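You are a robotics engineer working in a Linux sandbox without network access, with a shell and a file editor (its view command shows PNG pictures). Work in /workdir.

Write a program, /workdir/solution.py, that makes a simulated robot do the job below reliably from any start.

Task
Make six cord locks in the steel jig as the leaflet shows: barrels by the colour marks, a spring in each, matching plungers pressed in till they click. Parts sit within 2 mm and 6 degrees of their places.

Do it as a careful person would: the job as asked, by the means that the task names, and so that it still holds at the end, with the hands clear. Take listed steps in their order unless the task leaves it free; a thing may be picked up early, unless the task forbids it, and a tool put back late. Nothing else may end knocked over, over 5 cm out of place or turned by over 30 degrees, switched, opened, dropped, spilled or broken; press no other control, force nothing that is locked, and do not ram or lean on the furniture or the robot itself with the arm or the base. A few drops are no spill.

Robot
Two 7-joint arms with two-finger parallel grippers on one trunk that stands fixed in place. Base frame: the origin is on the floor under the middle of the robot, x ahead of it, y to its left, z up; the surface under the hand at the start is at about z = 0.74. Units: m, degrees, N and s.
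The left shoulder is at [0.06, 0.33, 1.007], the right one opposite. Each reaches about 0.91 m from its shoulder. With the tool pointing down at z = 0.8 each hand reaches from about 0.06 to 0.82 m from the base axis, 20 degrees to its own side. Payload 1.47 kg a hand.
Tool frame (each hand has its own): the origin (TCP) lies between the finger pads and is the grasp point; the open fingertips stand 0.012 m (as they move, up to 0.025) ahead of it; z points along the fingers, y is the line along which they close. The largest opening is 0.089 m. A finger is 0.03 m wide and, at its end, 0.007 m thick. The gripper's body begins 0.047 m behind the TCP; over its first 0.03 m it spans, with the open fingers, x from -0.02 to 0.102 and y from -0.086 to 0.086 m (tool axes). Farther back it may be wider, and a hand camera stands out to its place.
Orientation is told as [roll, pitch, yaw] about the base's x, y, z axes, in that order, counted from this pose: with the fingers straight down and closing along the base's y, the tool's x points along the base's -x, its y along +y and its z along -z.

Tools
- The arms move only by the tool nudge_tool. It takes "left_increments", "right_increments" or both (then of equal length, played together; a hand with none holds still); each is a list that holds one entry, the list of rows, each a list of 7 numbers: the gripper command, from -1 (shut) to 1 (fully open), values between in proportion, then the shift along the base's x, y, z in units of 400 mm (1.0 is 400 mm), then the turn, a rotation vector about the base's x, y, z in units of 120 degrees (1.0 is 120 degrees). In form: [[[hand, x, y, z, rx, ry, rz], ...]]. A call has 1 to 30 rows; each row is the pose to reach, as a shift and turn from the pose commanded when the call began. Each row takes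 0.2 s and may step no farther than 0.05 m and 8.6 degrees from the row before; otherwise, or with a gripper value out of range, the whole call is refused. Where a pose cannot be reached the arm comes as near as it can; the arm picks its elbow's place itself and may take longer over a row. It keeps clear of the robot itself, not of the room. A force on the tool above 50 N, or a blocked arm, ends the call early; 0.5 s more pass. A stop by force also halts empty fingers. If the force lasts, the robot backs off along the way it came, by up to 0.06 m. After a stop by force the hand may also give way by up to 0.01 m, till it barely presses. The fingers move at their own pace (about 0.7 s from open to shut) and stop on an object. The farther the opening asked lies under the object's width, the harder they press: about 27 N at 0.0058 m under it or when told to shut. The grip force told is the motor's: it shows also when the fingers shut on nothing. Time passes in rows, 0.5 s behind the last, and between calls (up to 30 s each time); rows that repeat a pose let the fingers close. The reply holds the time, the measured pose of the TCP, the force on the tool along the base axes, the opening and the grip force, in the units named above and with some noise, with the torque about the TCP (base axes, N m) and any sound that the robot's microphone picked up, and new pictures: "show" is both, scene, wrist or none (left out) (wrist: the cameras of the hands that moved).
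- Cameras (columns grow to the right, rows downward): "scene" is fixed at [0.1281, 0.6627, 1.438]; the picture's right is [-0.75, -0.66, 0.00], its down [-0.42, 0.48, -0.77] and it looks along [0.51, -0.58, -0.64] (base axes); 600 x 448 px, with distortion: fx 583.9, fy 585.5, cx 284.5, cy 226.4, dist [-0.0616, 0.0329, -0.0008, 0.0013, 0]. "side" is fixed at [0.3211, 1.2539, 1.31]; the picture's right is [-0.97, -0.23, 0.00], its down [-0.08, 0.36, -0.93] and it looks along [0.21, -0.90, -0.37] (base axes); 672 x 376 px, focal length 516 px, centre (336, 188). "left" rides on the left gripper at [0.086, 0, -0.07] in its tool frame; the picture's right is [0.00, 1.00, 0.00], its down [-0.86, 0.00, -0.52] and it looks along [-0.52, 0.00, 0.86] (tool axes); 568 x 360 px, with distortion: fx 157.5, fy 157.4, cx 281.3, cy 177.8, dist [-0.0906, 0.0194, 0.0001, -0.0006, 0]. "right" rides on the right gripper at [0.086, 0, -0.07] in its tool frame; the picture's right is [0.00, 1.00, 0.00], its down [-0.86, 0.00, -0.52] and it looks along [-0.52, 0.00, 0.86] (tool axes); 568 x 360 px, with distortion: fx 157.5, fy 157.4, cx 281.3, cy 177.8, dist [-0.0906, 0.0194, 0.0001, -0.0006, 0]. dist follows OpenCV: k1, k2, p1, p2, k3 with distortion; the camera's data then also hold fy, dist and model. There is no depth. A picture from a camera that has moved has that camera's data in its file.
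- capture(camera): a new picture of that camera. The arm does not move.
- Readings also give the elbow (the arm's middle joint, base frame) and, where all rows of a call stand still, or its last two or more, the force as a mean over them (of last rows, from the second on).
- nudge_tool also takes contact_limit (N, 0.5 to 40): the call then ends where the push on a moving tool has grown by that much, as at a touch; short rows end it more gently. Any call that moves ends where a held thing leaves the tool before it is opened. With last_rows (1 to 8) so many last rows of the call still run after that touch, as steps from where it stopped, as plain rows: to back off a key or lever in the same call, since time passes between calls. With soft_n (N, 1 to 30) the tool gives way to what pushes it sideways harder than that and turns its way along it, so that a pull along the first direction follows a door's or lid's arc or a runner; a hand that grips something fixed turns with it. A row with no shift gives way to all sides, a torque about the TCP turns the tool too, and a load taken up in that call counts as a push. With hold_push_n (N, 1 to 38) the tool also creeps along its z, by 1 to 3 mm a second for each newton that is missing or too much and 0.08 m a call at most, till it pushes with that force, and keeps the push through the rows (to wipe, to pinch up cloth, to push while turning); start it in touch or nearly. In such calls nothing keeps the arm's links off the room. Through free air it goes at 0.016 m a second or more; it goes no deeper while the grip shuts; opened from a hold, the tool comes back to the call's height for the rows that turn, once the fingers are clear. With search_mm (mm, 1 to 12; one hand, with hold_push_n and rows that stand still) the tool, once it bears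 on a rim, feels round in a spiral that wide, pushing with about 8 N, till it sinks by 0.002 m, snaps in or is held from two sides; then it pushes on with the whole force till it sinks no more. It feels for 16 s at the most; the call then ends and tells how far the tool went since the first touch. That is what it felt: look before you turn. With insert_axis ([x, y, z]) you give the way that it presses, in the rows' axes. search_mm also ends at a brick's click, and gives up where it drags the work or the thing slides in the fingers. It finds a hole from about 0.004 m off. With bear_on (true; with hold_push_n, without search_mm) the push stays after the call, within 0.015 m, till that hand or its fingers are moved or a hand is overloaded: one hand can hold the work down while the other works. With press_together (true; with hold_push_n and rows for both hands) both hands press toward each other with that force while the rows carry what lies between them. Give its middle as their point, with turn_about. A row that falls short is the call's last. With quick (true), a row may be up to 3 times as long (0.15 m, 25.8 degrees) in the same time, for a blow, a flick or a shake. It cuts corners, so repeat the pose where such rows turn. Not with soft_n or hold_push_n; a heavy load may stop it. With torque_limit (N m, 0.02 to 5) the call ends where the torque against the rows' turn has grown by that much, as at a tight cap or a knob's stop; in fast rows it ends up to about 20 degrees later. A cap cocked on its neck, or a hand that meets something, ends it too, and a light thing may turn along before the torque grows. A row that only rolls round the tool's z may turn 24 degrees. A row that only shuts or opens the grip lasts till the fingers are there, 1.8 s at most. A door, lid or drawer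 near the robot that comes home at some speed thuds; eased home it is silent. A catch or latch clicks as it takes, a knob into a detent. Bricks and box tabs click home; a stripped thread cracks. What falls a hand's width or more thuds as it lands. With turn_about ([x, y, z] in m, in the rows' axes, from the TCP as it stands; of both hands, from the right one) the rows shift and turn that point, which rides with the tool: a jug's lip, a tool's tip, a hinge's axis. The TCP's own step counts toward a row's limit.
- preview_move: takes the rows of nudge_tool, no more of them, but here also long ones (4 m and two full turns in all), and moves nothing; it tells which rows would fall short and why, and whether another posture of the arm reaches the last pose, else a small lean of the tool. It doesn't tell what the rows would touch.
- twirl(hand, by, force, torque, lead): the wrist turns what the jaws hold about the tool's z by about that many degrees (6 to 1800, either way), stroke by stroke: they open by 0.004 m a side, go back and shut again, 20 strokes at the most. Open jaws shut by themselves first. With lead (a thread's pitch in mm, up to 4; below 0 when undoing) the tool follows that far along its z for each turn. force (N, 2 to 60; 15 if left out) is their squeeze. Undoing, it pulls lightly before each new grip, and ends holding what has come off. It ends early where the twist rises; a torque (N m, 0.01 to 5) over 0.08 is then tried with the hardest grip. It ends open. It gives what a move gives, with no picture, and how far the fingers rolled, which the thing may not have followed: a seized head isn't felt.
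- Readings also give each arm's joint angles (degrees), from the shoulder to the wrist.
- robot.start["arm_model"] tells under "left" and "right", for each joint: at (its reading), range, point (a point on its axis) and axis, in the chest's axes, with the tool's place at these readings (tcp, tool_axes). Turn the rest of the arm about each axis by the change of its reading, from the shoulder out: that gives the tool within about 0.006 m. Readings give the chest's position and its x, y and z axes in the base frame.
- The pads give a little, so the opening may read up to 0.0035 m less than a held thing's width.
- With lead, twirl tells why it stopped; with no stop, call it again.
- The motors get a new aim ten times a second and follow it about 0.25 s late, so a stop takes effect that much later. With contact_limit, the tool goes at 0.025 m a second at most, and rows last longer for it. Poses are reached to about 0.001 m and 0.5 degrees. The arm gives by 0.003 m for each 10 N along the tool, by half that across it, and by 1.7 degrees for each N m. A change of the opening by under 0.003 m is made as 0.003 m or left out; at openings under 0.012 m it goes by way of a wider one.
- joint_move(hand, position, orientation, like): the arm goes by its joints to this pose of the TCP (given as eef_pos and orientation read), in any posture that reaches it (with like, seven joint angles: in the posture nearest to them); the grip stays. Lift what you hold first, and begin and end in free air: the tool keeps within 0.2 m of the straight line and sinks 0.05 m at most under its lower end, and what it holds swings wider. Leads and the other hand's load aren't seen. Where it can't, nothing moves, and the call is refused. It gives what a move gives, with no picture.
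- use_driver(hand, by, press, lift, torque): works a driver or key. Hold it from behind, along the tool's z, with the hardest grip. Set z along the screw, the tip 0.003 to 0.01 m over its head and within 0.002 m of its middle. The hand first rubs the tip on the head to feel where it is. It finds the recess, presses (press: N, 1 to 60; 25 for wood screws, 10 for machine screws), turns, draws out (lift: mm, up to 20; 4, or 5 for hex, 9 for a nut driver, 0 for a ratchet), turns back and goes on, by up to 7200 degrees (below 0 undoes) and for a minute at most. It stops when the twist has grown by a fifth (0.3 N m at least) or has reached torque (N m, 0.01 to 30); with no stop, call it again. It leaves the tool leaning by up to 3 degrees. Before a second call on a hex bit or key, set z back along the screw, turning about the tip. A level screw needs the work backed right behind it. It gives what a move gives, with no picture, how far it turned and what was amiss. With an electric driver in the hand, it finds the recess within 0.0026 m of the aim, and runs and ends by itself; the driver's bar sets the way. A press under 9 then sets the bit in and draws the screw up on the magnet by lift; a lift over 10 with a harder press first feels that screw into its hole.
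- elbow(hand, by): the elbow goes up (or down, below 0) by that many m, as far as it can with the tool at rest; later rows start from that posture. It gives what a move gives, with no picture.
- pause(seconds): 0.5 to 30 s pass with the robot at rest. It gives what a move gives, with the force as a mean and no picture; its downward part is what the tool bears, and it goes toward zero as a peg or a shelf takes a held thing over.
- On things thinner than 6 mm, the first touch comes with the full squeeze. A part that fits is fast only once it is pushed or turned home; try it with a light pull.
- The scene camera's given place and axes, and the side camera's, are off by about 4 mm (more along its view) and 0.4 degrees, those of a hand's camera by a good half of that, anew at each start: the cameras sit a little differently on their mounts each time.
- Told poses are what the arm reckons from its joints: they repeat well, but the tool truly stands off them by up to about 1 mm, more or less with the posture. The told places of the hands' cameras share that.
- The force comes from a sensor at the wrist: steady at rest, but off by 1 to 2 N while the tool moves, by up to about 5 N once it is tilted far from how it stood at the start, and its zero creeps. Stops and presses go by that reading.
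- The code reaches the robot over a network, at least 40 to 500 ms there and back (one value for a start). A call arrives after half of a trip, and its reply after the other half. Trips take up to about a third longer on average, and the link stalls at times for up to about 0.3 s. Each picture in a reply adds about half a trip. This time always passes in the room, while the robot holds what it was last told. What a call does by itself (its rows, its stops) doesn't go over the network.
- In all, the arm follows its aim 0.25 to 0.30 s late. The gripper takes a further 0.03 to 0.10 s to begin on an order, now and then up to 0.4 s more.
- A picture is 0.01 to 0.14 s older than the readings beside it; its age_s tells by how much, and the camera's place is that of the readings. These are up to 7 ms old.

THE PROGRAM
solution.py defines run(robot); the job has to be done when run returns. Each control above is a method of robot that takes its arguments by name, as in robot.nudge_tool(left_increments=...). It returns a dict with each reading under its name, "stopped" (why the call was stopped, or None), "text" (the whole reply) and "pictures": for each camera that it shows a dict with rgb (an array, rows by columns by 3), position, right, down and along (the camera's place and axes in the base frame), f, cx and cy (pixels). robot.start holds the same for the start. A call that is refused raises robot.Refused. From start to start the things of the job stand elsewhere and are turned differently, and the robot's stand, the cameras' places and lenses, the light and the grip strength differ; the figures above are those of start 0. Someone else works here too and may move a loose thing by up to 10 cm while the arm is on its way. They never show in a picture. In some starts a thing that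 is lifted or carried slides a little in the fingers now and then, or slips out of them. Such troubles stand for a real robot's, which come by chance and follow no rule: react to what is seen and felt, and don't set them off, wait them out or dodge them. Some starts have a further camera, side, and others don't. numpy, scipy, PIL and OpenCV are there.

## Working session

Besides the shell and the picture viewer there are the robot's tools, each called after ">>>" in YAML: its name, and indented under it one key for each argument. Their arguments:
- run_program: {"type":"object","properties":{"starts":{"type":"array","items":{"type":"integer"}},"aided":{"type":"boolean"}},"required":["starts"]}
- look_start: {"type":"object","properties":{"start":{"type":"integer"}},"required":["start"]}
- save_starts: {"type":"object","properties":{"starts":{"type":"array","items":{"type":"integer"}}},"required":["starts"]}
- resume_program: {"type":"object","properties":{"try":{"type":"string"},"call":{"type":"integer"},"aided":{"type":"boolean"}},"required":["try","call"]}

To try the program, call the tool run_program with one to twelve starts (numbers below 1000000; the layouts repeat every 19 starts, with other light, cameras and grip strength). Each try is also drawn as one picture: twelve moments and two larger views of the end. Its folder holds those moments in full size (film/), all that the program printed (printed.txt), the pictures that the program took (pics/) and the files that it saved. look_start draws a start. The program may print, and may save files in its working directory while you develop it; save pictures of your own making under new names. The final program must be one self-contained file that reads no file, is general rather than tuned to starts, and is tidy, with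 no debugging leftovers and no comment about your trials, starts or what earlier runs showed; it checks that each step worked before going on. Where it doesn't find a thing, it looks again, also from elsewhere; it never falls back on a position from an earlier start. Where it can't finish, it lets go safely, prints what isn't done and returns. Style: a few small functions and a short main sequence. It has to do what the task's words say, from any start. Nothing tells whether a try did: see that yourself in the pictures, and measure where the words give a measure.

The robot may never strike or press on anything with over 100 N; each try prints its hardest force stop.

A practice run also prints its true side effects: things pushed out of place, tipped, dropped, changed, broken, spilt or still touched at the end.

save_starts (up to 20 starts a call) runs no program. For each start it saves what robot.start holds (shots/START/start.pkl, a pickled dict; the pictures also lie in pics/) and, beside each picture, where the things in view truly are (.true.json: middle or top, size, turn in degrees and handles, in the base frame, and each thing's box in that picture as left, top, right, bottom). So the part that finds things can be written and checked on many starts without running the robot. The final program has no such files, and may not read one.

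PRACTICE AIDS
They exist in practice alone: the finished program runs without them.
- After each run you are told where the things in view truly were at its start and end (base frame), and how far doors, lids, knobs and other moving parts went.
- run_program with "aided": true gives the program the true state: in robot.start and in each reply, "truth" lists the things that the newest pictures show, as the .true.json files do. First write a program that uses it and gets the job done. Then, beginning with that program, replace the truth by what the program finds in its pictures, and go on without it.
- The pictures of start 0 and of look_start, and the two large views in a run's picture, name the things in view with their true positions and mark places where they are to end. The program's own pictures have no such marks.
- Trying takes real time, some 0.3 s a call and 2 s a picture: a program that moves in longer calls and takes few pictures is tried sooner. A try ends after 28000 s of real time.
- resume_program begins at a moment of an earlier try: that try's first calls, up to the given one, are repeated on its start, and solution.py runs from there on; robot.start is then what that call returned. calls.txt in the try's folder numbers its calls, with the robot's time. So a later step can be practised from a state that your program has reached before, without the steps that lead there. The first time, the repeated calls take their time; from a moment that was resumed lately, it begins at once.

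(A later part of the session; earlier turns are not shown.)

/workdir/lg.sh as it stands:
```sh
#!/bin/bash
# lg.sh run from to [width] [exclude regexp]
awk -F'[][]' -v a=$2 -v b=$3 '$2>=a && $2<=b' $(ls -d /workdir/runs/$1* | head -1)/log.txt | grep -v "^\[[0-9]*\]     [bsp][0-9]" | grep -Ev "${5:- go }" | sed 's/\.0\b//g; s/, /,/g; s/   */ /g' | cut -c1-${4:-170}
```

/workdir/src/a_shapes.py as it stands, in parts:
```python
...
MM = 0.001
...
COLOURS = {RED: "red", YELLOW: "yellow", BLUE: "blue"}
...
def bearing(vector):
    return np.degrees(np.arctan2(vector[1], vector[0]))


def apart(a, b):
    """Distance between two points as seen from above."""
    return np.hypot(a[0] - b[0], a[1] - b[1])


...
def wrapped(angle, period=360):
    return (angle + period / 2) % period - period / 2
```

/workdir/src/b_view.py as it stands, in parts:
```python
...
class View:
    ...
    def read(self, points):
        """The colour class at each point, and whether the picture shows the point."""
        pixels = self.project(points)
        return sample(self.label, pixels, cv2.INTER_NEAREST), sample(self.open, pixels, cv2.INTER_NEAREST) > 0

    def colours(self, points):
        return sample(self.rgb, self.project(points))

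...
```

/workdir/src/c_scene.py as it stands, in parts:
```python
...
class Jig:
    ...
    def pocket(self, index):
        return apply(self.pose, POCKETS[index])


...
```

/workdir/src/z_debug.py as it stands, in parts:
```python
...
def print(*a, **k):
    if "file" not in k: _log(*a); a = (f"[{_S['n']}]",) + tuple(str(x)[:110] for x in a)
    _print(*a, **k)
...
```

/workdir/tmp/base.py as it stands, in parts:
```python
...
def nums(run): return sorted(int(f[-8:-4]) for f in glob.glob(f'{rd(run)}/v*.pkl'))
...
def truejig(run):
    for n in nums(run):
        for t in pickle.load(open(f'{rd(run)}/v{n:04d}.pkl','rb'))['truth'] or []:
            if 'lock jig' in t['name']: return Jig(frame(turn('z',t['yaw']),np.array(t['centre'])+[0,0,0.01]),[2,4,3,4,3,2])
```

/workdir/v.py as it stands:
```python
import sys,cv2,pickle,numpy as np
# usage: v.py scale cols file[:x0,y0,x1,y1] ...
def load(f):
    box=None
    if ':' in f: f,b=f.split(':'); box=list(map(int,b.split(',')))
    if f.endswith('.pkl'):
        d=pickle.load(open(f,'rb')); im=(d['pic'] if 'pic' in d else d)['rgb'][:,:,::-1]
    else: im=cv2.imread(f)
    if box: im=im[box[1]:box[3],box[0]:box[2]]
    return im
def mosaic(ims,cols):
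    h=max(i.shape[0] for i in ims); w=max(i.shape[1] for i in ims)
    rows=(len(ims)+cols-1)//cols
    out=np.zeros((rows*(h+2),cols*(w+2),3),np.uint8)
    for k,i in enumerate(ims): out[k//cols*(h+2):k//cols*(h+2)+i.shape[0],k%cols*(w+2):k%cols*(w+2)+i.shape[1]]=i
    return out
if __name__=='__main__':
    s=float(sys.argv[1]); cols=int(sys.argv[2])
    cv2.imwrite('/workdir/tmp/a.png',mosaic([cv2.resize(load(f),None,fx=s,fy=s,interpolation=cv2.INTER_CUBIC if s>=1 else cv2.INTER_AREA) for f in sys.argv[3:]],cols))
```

```bash
cd /workdir; cp -r src tmp/src_040; cat > tmp/check.py <<'E'
exec(open('/workdir/tmp/base.py').read())
import os
for d in sorted(glob.glob(f'/workdir/runs/{sys.argv[1]}*')):
    run=os.path.basename(d); jig=truejig(run); last={}
    if jig is None: continue
    for n in nums(run):
        m=pickle.load(open(f'{d}/v{n:04d}.pkl','rb'))
        for t in m['truth'] or []:
            k=[k for k in ('barrel','spring','plunger') if k in t['name']]
            for i in range(6):
                if k and apart(t['centre'],jig.pocket(i))<0.009 and t['centre'][2]<0.8: last[i,k[0]]=(t,n)
    bad=[]
    for i in range(6):
        for k,z in (('barrel',765),('spring',761),('plunger',785)):
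            t,n=last.get((i,k),(None,0))
            if t is None: bad.append((i,k,'none')); continue
            off=apart(t['centre'],jig.pocket(i))/MM
            if abs(t['centre'][2]/MM-z)>1.1 or off>2.2 or min(t['tilt'],180-t['tilt'])>4 or (k!='spring' and (COLOURS[jig.colours[i]] not in t['name'] or t['tilt']>90 or abs(wrapped(t['yaw']-bearing(jig.pose[:,0]),180))>4.5)): bad.append((i,k,t['centre'],t['tilt'],round(off,1),n))
    print(run,'OK' if not bad else bad)
E
python3 tmp/check.py 040; ./lg.sh 040_start73 262 312 250 "survey|PHANTOM|seen|reply" | cut -c1-230 | head -24
```

```text
040_start59 [(0, 'plunger', 'none'), (2, 'plunger', 'none'), (3, 'plunger', 'none')]
040_start60 [(2, 'plunger', 'none'), (3, 'plunger', 'none'), (5, 'plunger', 'none')]
040_start61 [(0, 'plunger', 'none'), (2, 'plunger', 'none'), (3, 'plunger', 'none')]
040_start63 [(2, 'plunger', 'none'), (3, 'plunger', 'none'), (5, 'plunger', 'none')]
040_start68 [(2, 'plunger', 'none'), (3, 'plunger', 'none'), (5, 'plunger', 'none')]
040_start69 [(0, 'plunger', 'none'), (2, 'plunger', 'none'), (3, 'plunger', 'none')]
040_start70 [(0, 'plunger', 'none'), (1, 'plunger', 'none'), (2, 'plunger', 'none')]
040_start71 [(0, 'plunger', 'none'), (2, 'plunger', 'none')]
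040_start72 [(0, 'plunger', 'none'), (1, 'plunger', 'none'), (2, 'plunger', 'none')]
040_start73 [(0, 'plunger', 'none'), (2, 'plunger', 'none'), (3, 'plunger', 'none')]
040_start74 [(0, 'plunger', 'none'), (2, 'plunger', 'none'), (3, 'plunger', 'none')]
040_start75 [(0, 'plunger', 'none'), (2, 'plunger', 'none'), (3, 'plunger', 'none')]
[262] go l [387.5,71.6,842,-45,10] J [62,-4,-24,147,-1,26,-7]
[264] go l [425.7,33.2,842,-46,60] J [162,-41,-126,160,3,-63,-37]
[265] lower f=12 short=0 [425.7,33.2,799.1,-46,60] F [2.7,0.6,2.2] w 26.7
[267] go l [425.4,32.9,799.1,-45,60] J [163,-56,-128,156,2,-69,-48]
[268] lower f=4 short=0 [425.4,32.9,769.1,-45,60] F [2.6,0.6,2] w 26.7
[271] go l [451.7,8.2,788.4,-45,60] J [164,-62,-126,148,4,-67,-53]
[272] GO FAILED left ([451.7,8.2,788.4,-45,60],[164.1,-62,-126.2,148.4,4.1,-66.8,-53.3]) -> [[451.7,8.3,788.4,-45,-30]] at [451.7,8.3,788.8,-45,8] [0.2,8.1,135] [175.4,-81.3,-92.4,95.7,92.7,-81,-133.7] 888|right_grasp_force: 0|rig
[272] Trouble: the hand fell short of its aim
[275] go l [379.8,469.1,960,-0,-0] J [92,-54,-76,117,128,-85,-149]
[283] straighten l J [-23,-23,-1,141,0,62,-24]
[284] go l [411.7,68.3,788.4,-45,60] J [158,-57,-133,161,-5,-72,-49]
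[285] GO FAILED left ([411.7,68.3,788.4,-45,60],[158.5,-57.2,-132.6,160.6,-5.4,-71.7,-48.7]) -> [[411.7,68.3,788.4,-45,-30]] at [411.4,68.3,788.4,-45,-10] [-0.1,-10.2,134.9] [175.2,-84.4,-92.8,93.3,102.3,-94.4,-136.8] 888|right_gr
[285] Trouble: the hand fell short of its aim
[288] go l [380,469.9,960,0,-0] J [93,-56,-75,117,127,-86,-147]
[296] straighten l J [-23,-23,-1,140,0,62,-24]
[297] go l [491.7,68.3,788.4,-45,60] J [146,-64,-122,150,-1,-56,-62]
[298] GO FAILED left ([491.7,68.3,788.4,-45,60],[145.8,-64,-122.4,150.2,-0.8,-56.2,-62]) -> [[491.7,68.3,788.4,-45,-30]] at [491.6,69,788.4,-45,-2] [0.2,-2,135.2] [175.2,-89.1,-87.1,80.4,91.6,-94.6,-149.1] p_force: 0|right_joint a
[298] Trouble: the hand fell short of its aim
[301] go l [380,469.4,960,-0,-0] J [93,-56,-75,117,126,-87,-147]
[309] straighten l J [-23,-23,-1,140,0,62,-23]
[310] go l [416.6,80,788.4,1,60] J [-46,-77,107,159,-21,-25,112]
[311] go l [416.6,80,788.4,0,-30] J [-125,-33,150,108,29,75,9]
```

```bash
cd /workdir; cat build.sh; ./build.sh final; wc -l solution.py; sed -n 1,330p solution.py
```

```text
#!/bin/bash
cd /workdir
if [ "$1" = final ]; then cat src/[a-y]_*.py > solution.py; else cat src/[a-z]_*.py > solution.py; fi
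python3 -m py_compile solution.py && wc -l solution.py
1413 solution.py
1413 solution.py
"""Make six flat cord locks in the steel jig: barrels, then springs, then plungers.

The hand cameras find everything by fitting outlines of known shapes. A part
that lies on its side, or that no single grip can bring to its place, is first
set down on a clear spot between the arms. Lengths are in m, angles in degrees.
"""
from contextlib import suppress
from copy import copy
from dataclasses import dataclass, replace
from functools import lru_cache, partial
from itertools import product

import cv2
import numpy as np
from scipy.ndimage import binary_fill_holes
from scipy.spatial.transform import Rotation

MM = 0.001
UP = np.array([0.0, 0.0, 1.0])
TABLE = 0.74
BOARD_TOP, SLOT_FLOOR = TABLE + 14 * MM, TABLE + 7 * MM
JIG_TOP, POCKET_FLOOR = TABLE + 20 * MM, TABLE + 10 * MM
BARREL_TOP = POCKET_FLOOR + 30 * MM
OTHER, GREEN, RED, YELLOW, BLUE, DARK, PALE, WIRE = range(8)
COLOURS = {RED: "red", YELLOW: "yellow", BLUE: "blue"}


# ---------------------------------------------------------------- poses and shapes

def turn(axis, degrees):
    c, s = np.cos(np.radians(degrees)), np.sin(np.radians(degrees))
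    return np.roll([[1, 0, 0], [0, c, -s], [0, s, c]], "xyz".index(axis), (0, 1))


def frame(axes=np.eye(3), origin=(0, 0, 0)):
    pose = np.eye(4)
    pose[:3, :3], pose[:3, 3] = axes, origin
    return pose


def apply(pose, points):
    return np.asarray(points) @ pose[:3, :3].T + pose[:3, 3]


def shifted(pose, shift):
    return frame(pose[:3, :3], pose[:3, 3] + shift)


def bearing(vector):
    return np.degrees(np.arctan2(vector[1], vector[0]))


def apart(a, b):
    """Distance between two points as seen from above."""
    return np.hypot(a[0] - b[0], a[1] - b[1])


def box(xs, ys, zs):
    return np.array(list(product(xs, ys, zs)), float) * MM


def lattice(xs, ys, zs, pitch):
    return box(*(np.linspace(low, high, int(abs(high - low) / pitch) + 2) for low, high in (xs, ys, zs)))


def prism(length, width, heights, radius, centre=(0, 0)):
    """Corner points of an upright prism with rounded edges; sizes in mm."""
    arc = np.radians([0, 22.5, 45, 67.5, 90])
    corner = np.c_[length / 2 + radius * (np.cos(arc) - 1), width / 2 + radius * (np.sin(arc) - 1)]
    ring = np.vstack([corner * sign for sign in product((1, -1), repeat=2)]) + centre
    return np.vstack([np.c_[ring, np.full(len(ring), z)] for z in heights]) * MM


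@dataclass(eq=False)
class Kind:
    name: str
    solids: list     # convex pieces about the middle: x is the long way, z is up
    rests: list      # the ways it can lie on a level surface, upright first
    grip: float      # the height over its middle at which it is pinched
    depth: float     # how far below that the fingers may reach
    lean: float      # set down leaning by this much, it still rights itself
    seat: float      # the height of its middle when it is let go in the jig

    @property
    def points(self):
        return np.vstack(self.solids)


BARREL = Kind("barrel", [prism(26, 18, (-15, 15), 5)],
              [np.eye(3), turn("x", 90), turn("y", 90)], 7 * MM, 9 * MM, 8, BARREL_TOP - 15 * MM)
SPRING = Kind("spring", [prism(10, 10, (-9, 9), 5)],
              [np.eye(3), turn("x", 90)], 4.5 * MM, 5 * MM, 10, BARREL_TOP + 2.5 * MM)
PLUNGER = Kind("plunger", [prism(26, 18, (5, 14), 5), prism(18, 10, (-14, 5), 2)],
               [np.eye(3), turn("x", 79), turn("y", 79), turn("x", 180)], 9.5 * MM, 9 * MM, 0, BARREL_TOP + 6 * MM)
STAGES = [BARREL, SPRING, PLUNGER]
EMPTY, WITH_BARREL, WITH_SPRING, WITH_PLUNGER, JAMMED = range(5)   # what a pocket holds
# a barrel's mouth and cord holes: middle, outward direction, outline about the middle, area in square mm
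OPENINGS = [(15 * MM * UP, UP, prism(19, 11, [0], 2), 200)] + [
    (np.array([0, 9 * side, 6]) * MM, (0, side, 0), prism(6, 6, [0], 3)[:, [0, 2, 1]], 28) for side in (1, -1)]
JIG = prism(276, 62, (-20, 0), 4)
POCKETS = np.array([(44 * i - 110, 6, 0) for i in range(6)]) * MM
MARKS = [prism(23, 11.5, [0], 3, (44 * i - 110, -19)) for i in range(6)]
BOARD_SIZE = (146 * MM, 200 * MM)
CAMERA = np.array([86, 0, -70]) * MM
BODY = np.vstack([lattice((15, 104), (-28, 28), (-90, -47), 15), lattice((-42, 42), (-42, 42), (-200, -77), 22)])
WRIST = np.vstack([lattice((-76, -76), (-90, 90), (-247, -247), 12) + turn("y", -angle)[:, 2] * 60 * MM
                   for angle in range(0, 121, 10)])


@dataclass(eq=False)
class Part:
    kind: Kind
    colour: int
    pose: np.ndarray
    surface: float = TABLE   # the level below which it can't be seen
    quality: float = 1.0     # how well it matches the pictures, from 0 to 1
    looks: int = 0           # how often it was seen from close by
    jammed: bool = False     # whether it is a barrel with a spring stuck aslant in it

    @property
    def place(self):
        return self.pose[:3, 3]

    @property
    def top(self):
        """The direction of the end that is to be turned up: a jammed barrel has to be emptied."""
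        return self.pose[:3, 2] * (-1 if self.jammed else 1)

    @property
    def upright(self):
        return (abs(self.top[2]) if self.kind is SPRING else self.top[2]) > 0.96

    @property
    def puzzling(self):
        """Whether close looks at it have disagreed, as they do when it leans on something."""
        return self.looks > 1

    @property
    def reversed(self):
        return replace(self, pose=self.pose @ frame(turn("x", 180)))

    @property
    def model(self):
        return [(solid, self.colour) for solid in self.kind.solids]

    @property
    def solids(self):
        return [np.maximum(apply(self.pose, solid), (-9, -9, self.surface)) for solid in self.kind.solids]


def resting(kind, axes, place, floor):
    """The pose of a part that is turned so and touches a level floor."""
    return frame(axes, (place[0], place[1], floor - (kind.points @ axes[2]).min()))


def reach_of_tips(width):
    """How far the fingertips stand ahead of the TCP: they swing on 55 mm links."""
    return (np.sqrt(55 ** 2 - (width / MM / 2 - 8.9) ** 2) - 30.5) * MM


@lru_cache(64)
def fingers(width):
    """Boxes round the fingers and their links, in the tool's frame."""
    gap, tip = width / MM / 2, reach_of_tips(width) / MM
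    pieces = []
    for side in (1, -1):
        pieces += [lattice((-15, 15), (side * gap, side * (gap + 7)), (tip - 17, tip), 4),
                   lattice((-15, 15), (side * gap, side * (gap + 11)), (tip - 40, tip - 17), 7),
                   np.vstack([lattice((-19, 19), (side * gap, side * (gap + 28)), (tip - 60, tip - 42), 12),
                              lattice((-19, 19), (side * 10, side * (gap + 46)), (tip - 78, -60), 12)])]
    return pieces


def tool_pose(aim):
    """An aim is x, y, z, the heading of the camera's side, and the fingers' tilt toward that heading."""
    return frame(turn("z", aim[3]) @ turn("y", -aim[4]) @ np.diag([1, -1, -1]), aim[:3])


def raised(aim, height):
    return aim + (0, 0, height, 0, 0)


def wrapped(angle, period=360):
    return (angle + period / 2) % period - period / 2


# ---------------------------------------------------------------- pictures

def chroma(rgb):
    """Red and blue against green, as logarithms that don't change with brightness."""
    level = np.log(rgb + 4)
    return level[..., 0] - level[..., 1], level[..., 2] - level[..., 1]


def balanced(rgb):
    """Take out cast and exposure: roughly by the white gripper, then by the green table."""
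    rgb = rgb.astype(np.float32)
    rough = rgb[:200] / np.median(rgb[320:350, 250:310], (0, 1)) * 150
    red, blue = chroma(rough)
    table = rgb[:200][(abs(red + 0.15) < 0.08) & (abs(blue + 0.04) < 0.12) & (rgb[:200, :, 1] > 50)]
    seen = np.median(table, 0) if len(table) > 2000 else np.median(rgb[320:350, 250:310], (0, 1)) * (0.86, 1, 0.96)
    return (rgb * np.array([139, 160, 139]) / seen).astype(np.float32)


def labelled(rgb, hand):
    """Each pixel's colour class."""
    red, blue = chroma(cv2.GaussianBlur(rgb, (0, 0), 0.6))
    hue, strength = np.degrees(np.arctan2(blue + 0.05, red)), np.hypot(red, blue + 0.05)
    red, blue = chroma(cv2.GaussianBlur(rgb, (0, 0), 1.0))
    green, level = -(red + blue) / 2, cv2.GaussianBlur(rgb[..., 1], (0, 0), 0.6)
    label = np.select([(strength > 0.35) & (abs(hue + 5) < 25),
                       (strength > 0.45) & (abs(hue + 86) < 10),
                       (strength > 0.30) & (abs(hue - 133) < 25),
                       (green > 0.085) & (green < 0.26) & (abs(red - blue) < 0.17) & (level > 45),
                       (strength < 0.3) & (level < 95), strength < 0.2],
                      [RED, YELLOW, BLUE, GREEN, DARK, PALE], OTHER).astype(np.uint8)
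    for colour in COLOURS:
        label[binary_fill_holes(label == colour) & np.isin(label, (OTHER, DARK))] = colour
    label[wiry(rgb, np.where(strength > 0.28, 0, green)) & ~grown(strength > 0.28, 2) & ~hand] = WIRE
    return label


def wiry(rgb, green):
    """Small patches that are greyer and darker than the table, or lighter than the black board, round them."""
    def peaks(kind, radius):
        return cv2.GaussianBlur(cv2.morphologyEx(level, kind, disc(radius)), (0, 0), 1.1)

    level, green = np.log(cv2.GaussianBlur(rgb.mean(2), (0, 0), 0.6) + 4), green.clip(0, 0.16)
    table = cv2.morphologyEx(green, cv2.MORPH_CLOSE, disc(10))
    greyer = cv2.GaussianBlur(table - green, (0, 0), 0.8) / 0.028 + peaks(cv2.MORPH_BLACKHAT, 5) / 0.35 > 1
    lighter = (peaks(cv2.MORPH_TOPHAT, 3) > 0.08) & (cv2.morphologyEx(level, cv2.MORPH_OPEN, disc(8)) < np.log(110))
    return binary_fill_holes(cv2.morphologyEx(np.uint8(np.where(table > 0.1, greyer, lighter)), cv2.MORPH_CLOSE, disc(1)))


def disc(radius):
    return cv2.getStructuringElement(cv2.MORPH_ELLIPSE, (2 * int(round(radius)) + 1,) * 2)


def grown(mask, radius):
    return cv2.dilate(mask.astype(np.uint8), disc(radius)) > 0


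def fill(canvas, corners, value=1):
    hull = cv2.convexHull(np.int32(np.clip(corners, -4000, 4000) * 16))
    cv2.fillConvexPoly(canvas, hull, value, cv2.LINE_8, 4)
    return canvas


def sample(image, pixels, how=cv2.INTER_LINEAR):
    flat = np.float32(pixels).reshape(-1, pixels.shape[-2], 2)
    values = cv2.remap(image, flat[..., 0], flat[..., 1], how)
    return values.reshape(pixels.shape[:-1] + image.shape[2:])


class View:
    """A hand camera's picture, with each pixel's colour class and the camera's pose."""

    def __init__(self, picture, tool, width, mount):
        axes = np.column_stack([picture["right"], picture["down"], picture["along"]])
        self.shot, self.pose = (picture, tool, width), frame(axes, picture["position"]) @ mount
        self.focal = np.array([picture["f"], picture.get("fy", picture["f"])])
        self.centre = np.array([picture["cx"], picture["cy"]])
        self.dist = np.asarray(picture.get("dist", np.zeros(5)), float)
        self.rgb = balanced(picture["rgb"])
        hand = grown(self.covered([apply(tool, piece) for piece in fingers(width)]), 1.6)
        hand[285:] = True
        self.label, self.open = labelled(self.rgb, hand), np.uint8(~hand)

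    @property
    def eye(self):
        return self.pose[:3, 3]

    def project(self, points):
        x, y, z = np.moveaxis((points - self.eye) @ self.pose[:3, :3], -1, 0)
        x, y = x / np.maximum(z, 0.005), y / np.maximum(z, 0.005)
        k1, k2, p1, p2, k3 = self.dist
        r2 = np.minimum(x * x + y * y, 9)
        radial = 1 + r2 * (k1 + r2 * (k2 + r2 * k3))
        return np.stack([x * radial + 2 * p1 * x * y + p2 * (r2 + 2 * x * x),
                         y * radial + 2 * p2 * x * y + p1 * (r2 + 2 * y * y)], -1) * self.focal + self.centre

    def ground(self, pixel, height):
        """The point at this height that the pixel shows."""
        plain = cv2.undistortPoints(np.float64([[(pixel - self.centre) / self.focal]]), np.eye(3), self.dist)
        ray = self.pose[:3, :3] @ np.append(plain[0, 0], 1)
        return self.eye + ray * (height - self.eye[2]) / min(ray[2], -0.01)

    def covered(self, solids):
        mask = np.zeros(self.rgb.shape[:2], np.uint8)
        for solid in solids:
            fill(mask, self.project(solid))
        return mask > 0

    def without(self, solids, margin=1):
        """This view with these things left out of it."""
        rest = copy(self)
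        rest.open = self.open & ~grown(self.covered(solids), margin)
        return rest

    def read(self, points):
        """The colour class at each point, and whether the picture shows the point."""
        pixels = self.project(points)
        return sample(self.label, pixels, cv2.INTER_NEAREST), sample(self.open, pixels, cv2.INTER_NEAREST) > 0

    def colours(self, points):
        return sample(self.rgb, self.project(points))

    def slant(self, point):
        """How far from straight down the camera looks at the point."""
        return np.degrees(np.arctan2(apart(point, self.eye), self.eye[2] - point[2]))

    def scale(self, point):
        return self.focal[0] / ((point - self.eye) @ self.pose[:3, 2])


# ---------------------------------------------------------------- fitting outlines

def rim(view, solid, pose):
    """Points along a convex piece's outline, and the outward direction at each in the picture."""
    pixels = view.project(apply(pose, solid))
    order = cv2.convexHull(np.float32(pixels), returnPoints=False).ravel()
    order = np.append(order, order[0])
    sides = np.diff(pixels[order], axis=0)
    lengths = np.hypot(*sides.T) + 1e-9
    ends = np.append(0, np.cumsum(lengths))
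    steps = np.linspace(0, ends[-1], int(np.clip(ends[-1] / 1.5, 8, 300)), endpoint=False)
    points = np.column_stack([np.interp(steps, ends, solid[order, k]) for k in range(3)])
    along = (sides / lengths[:, None])[np.searchsorted(ends, steps, "right") - 1]
    return points, along[:, ::-1] * (1, -1)
```

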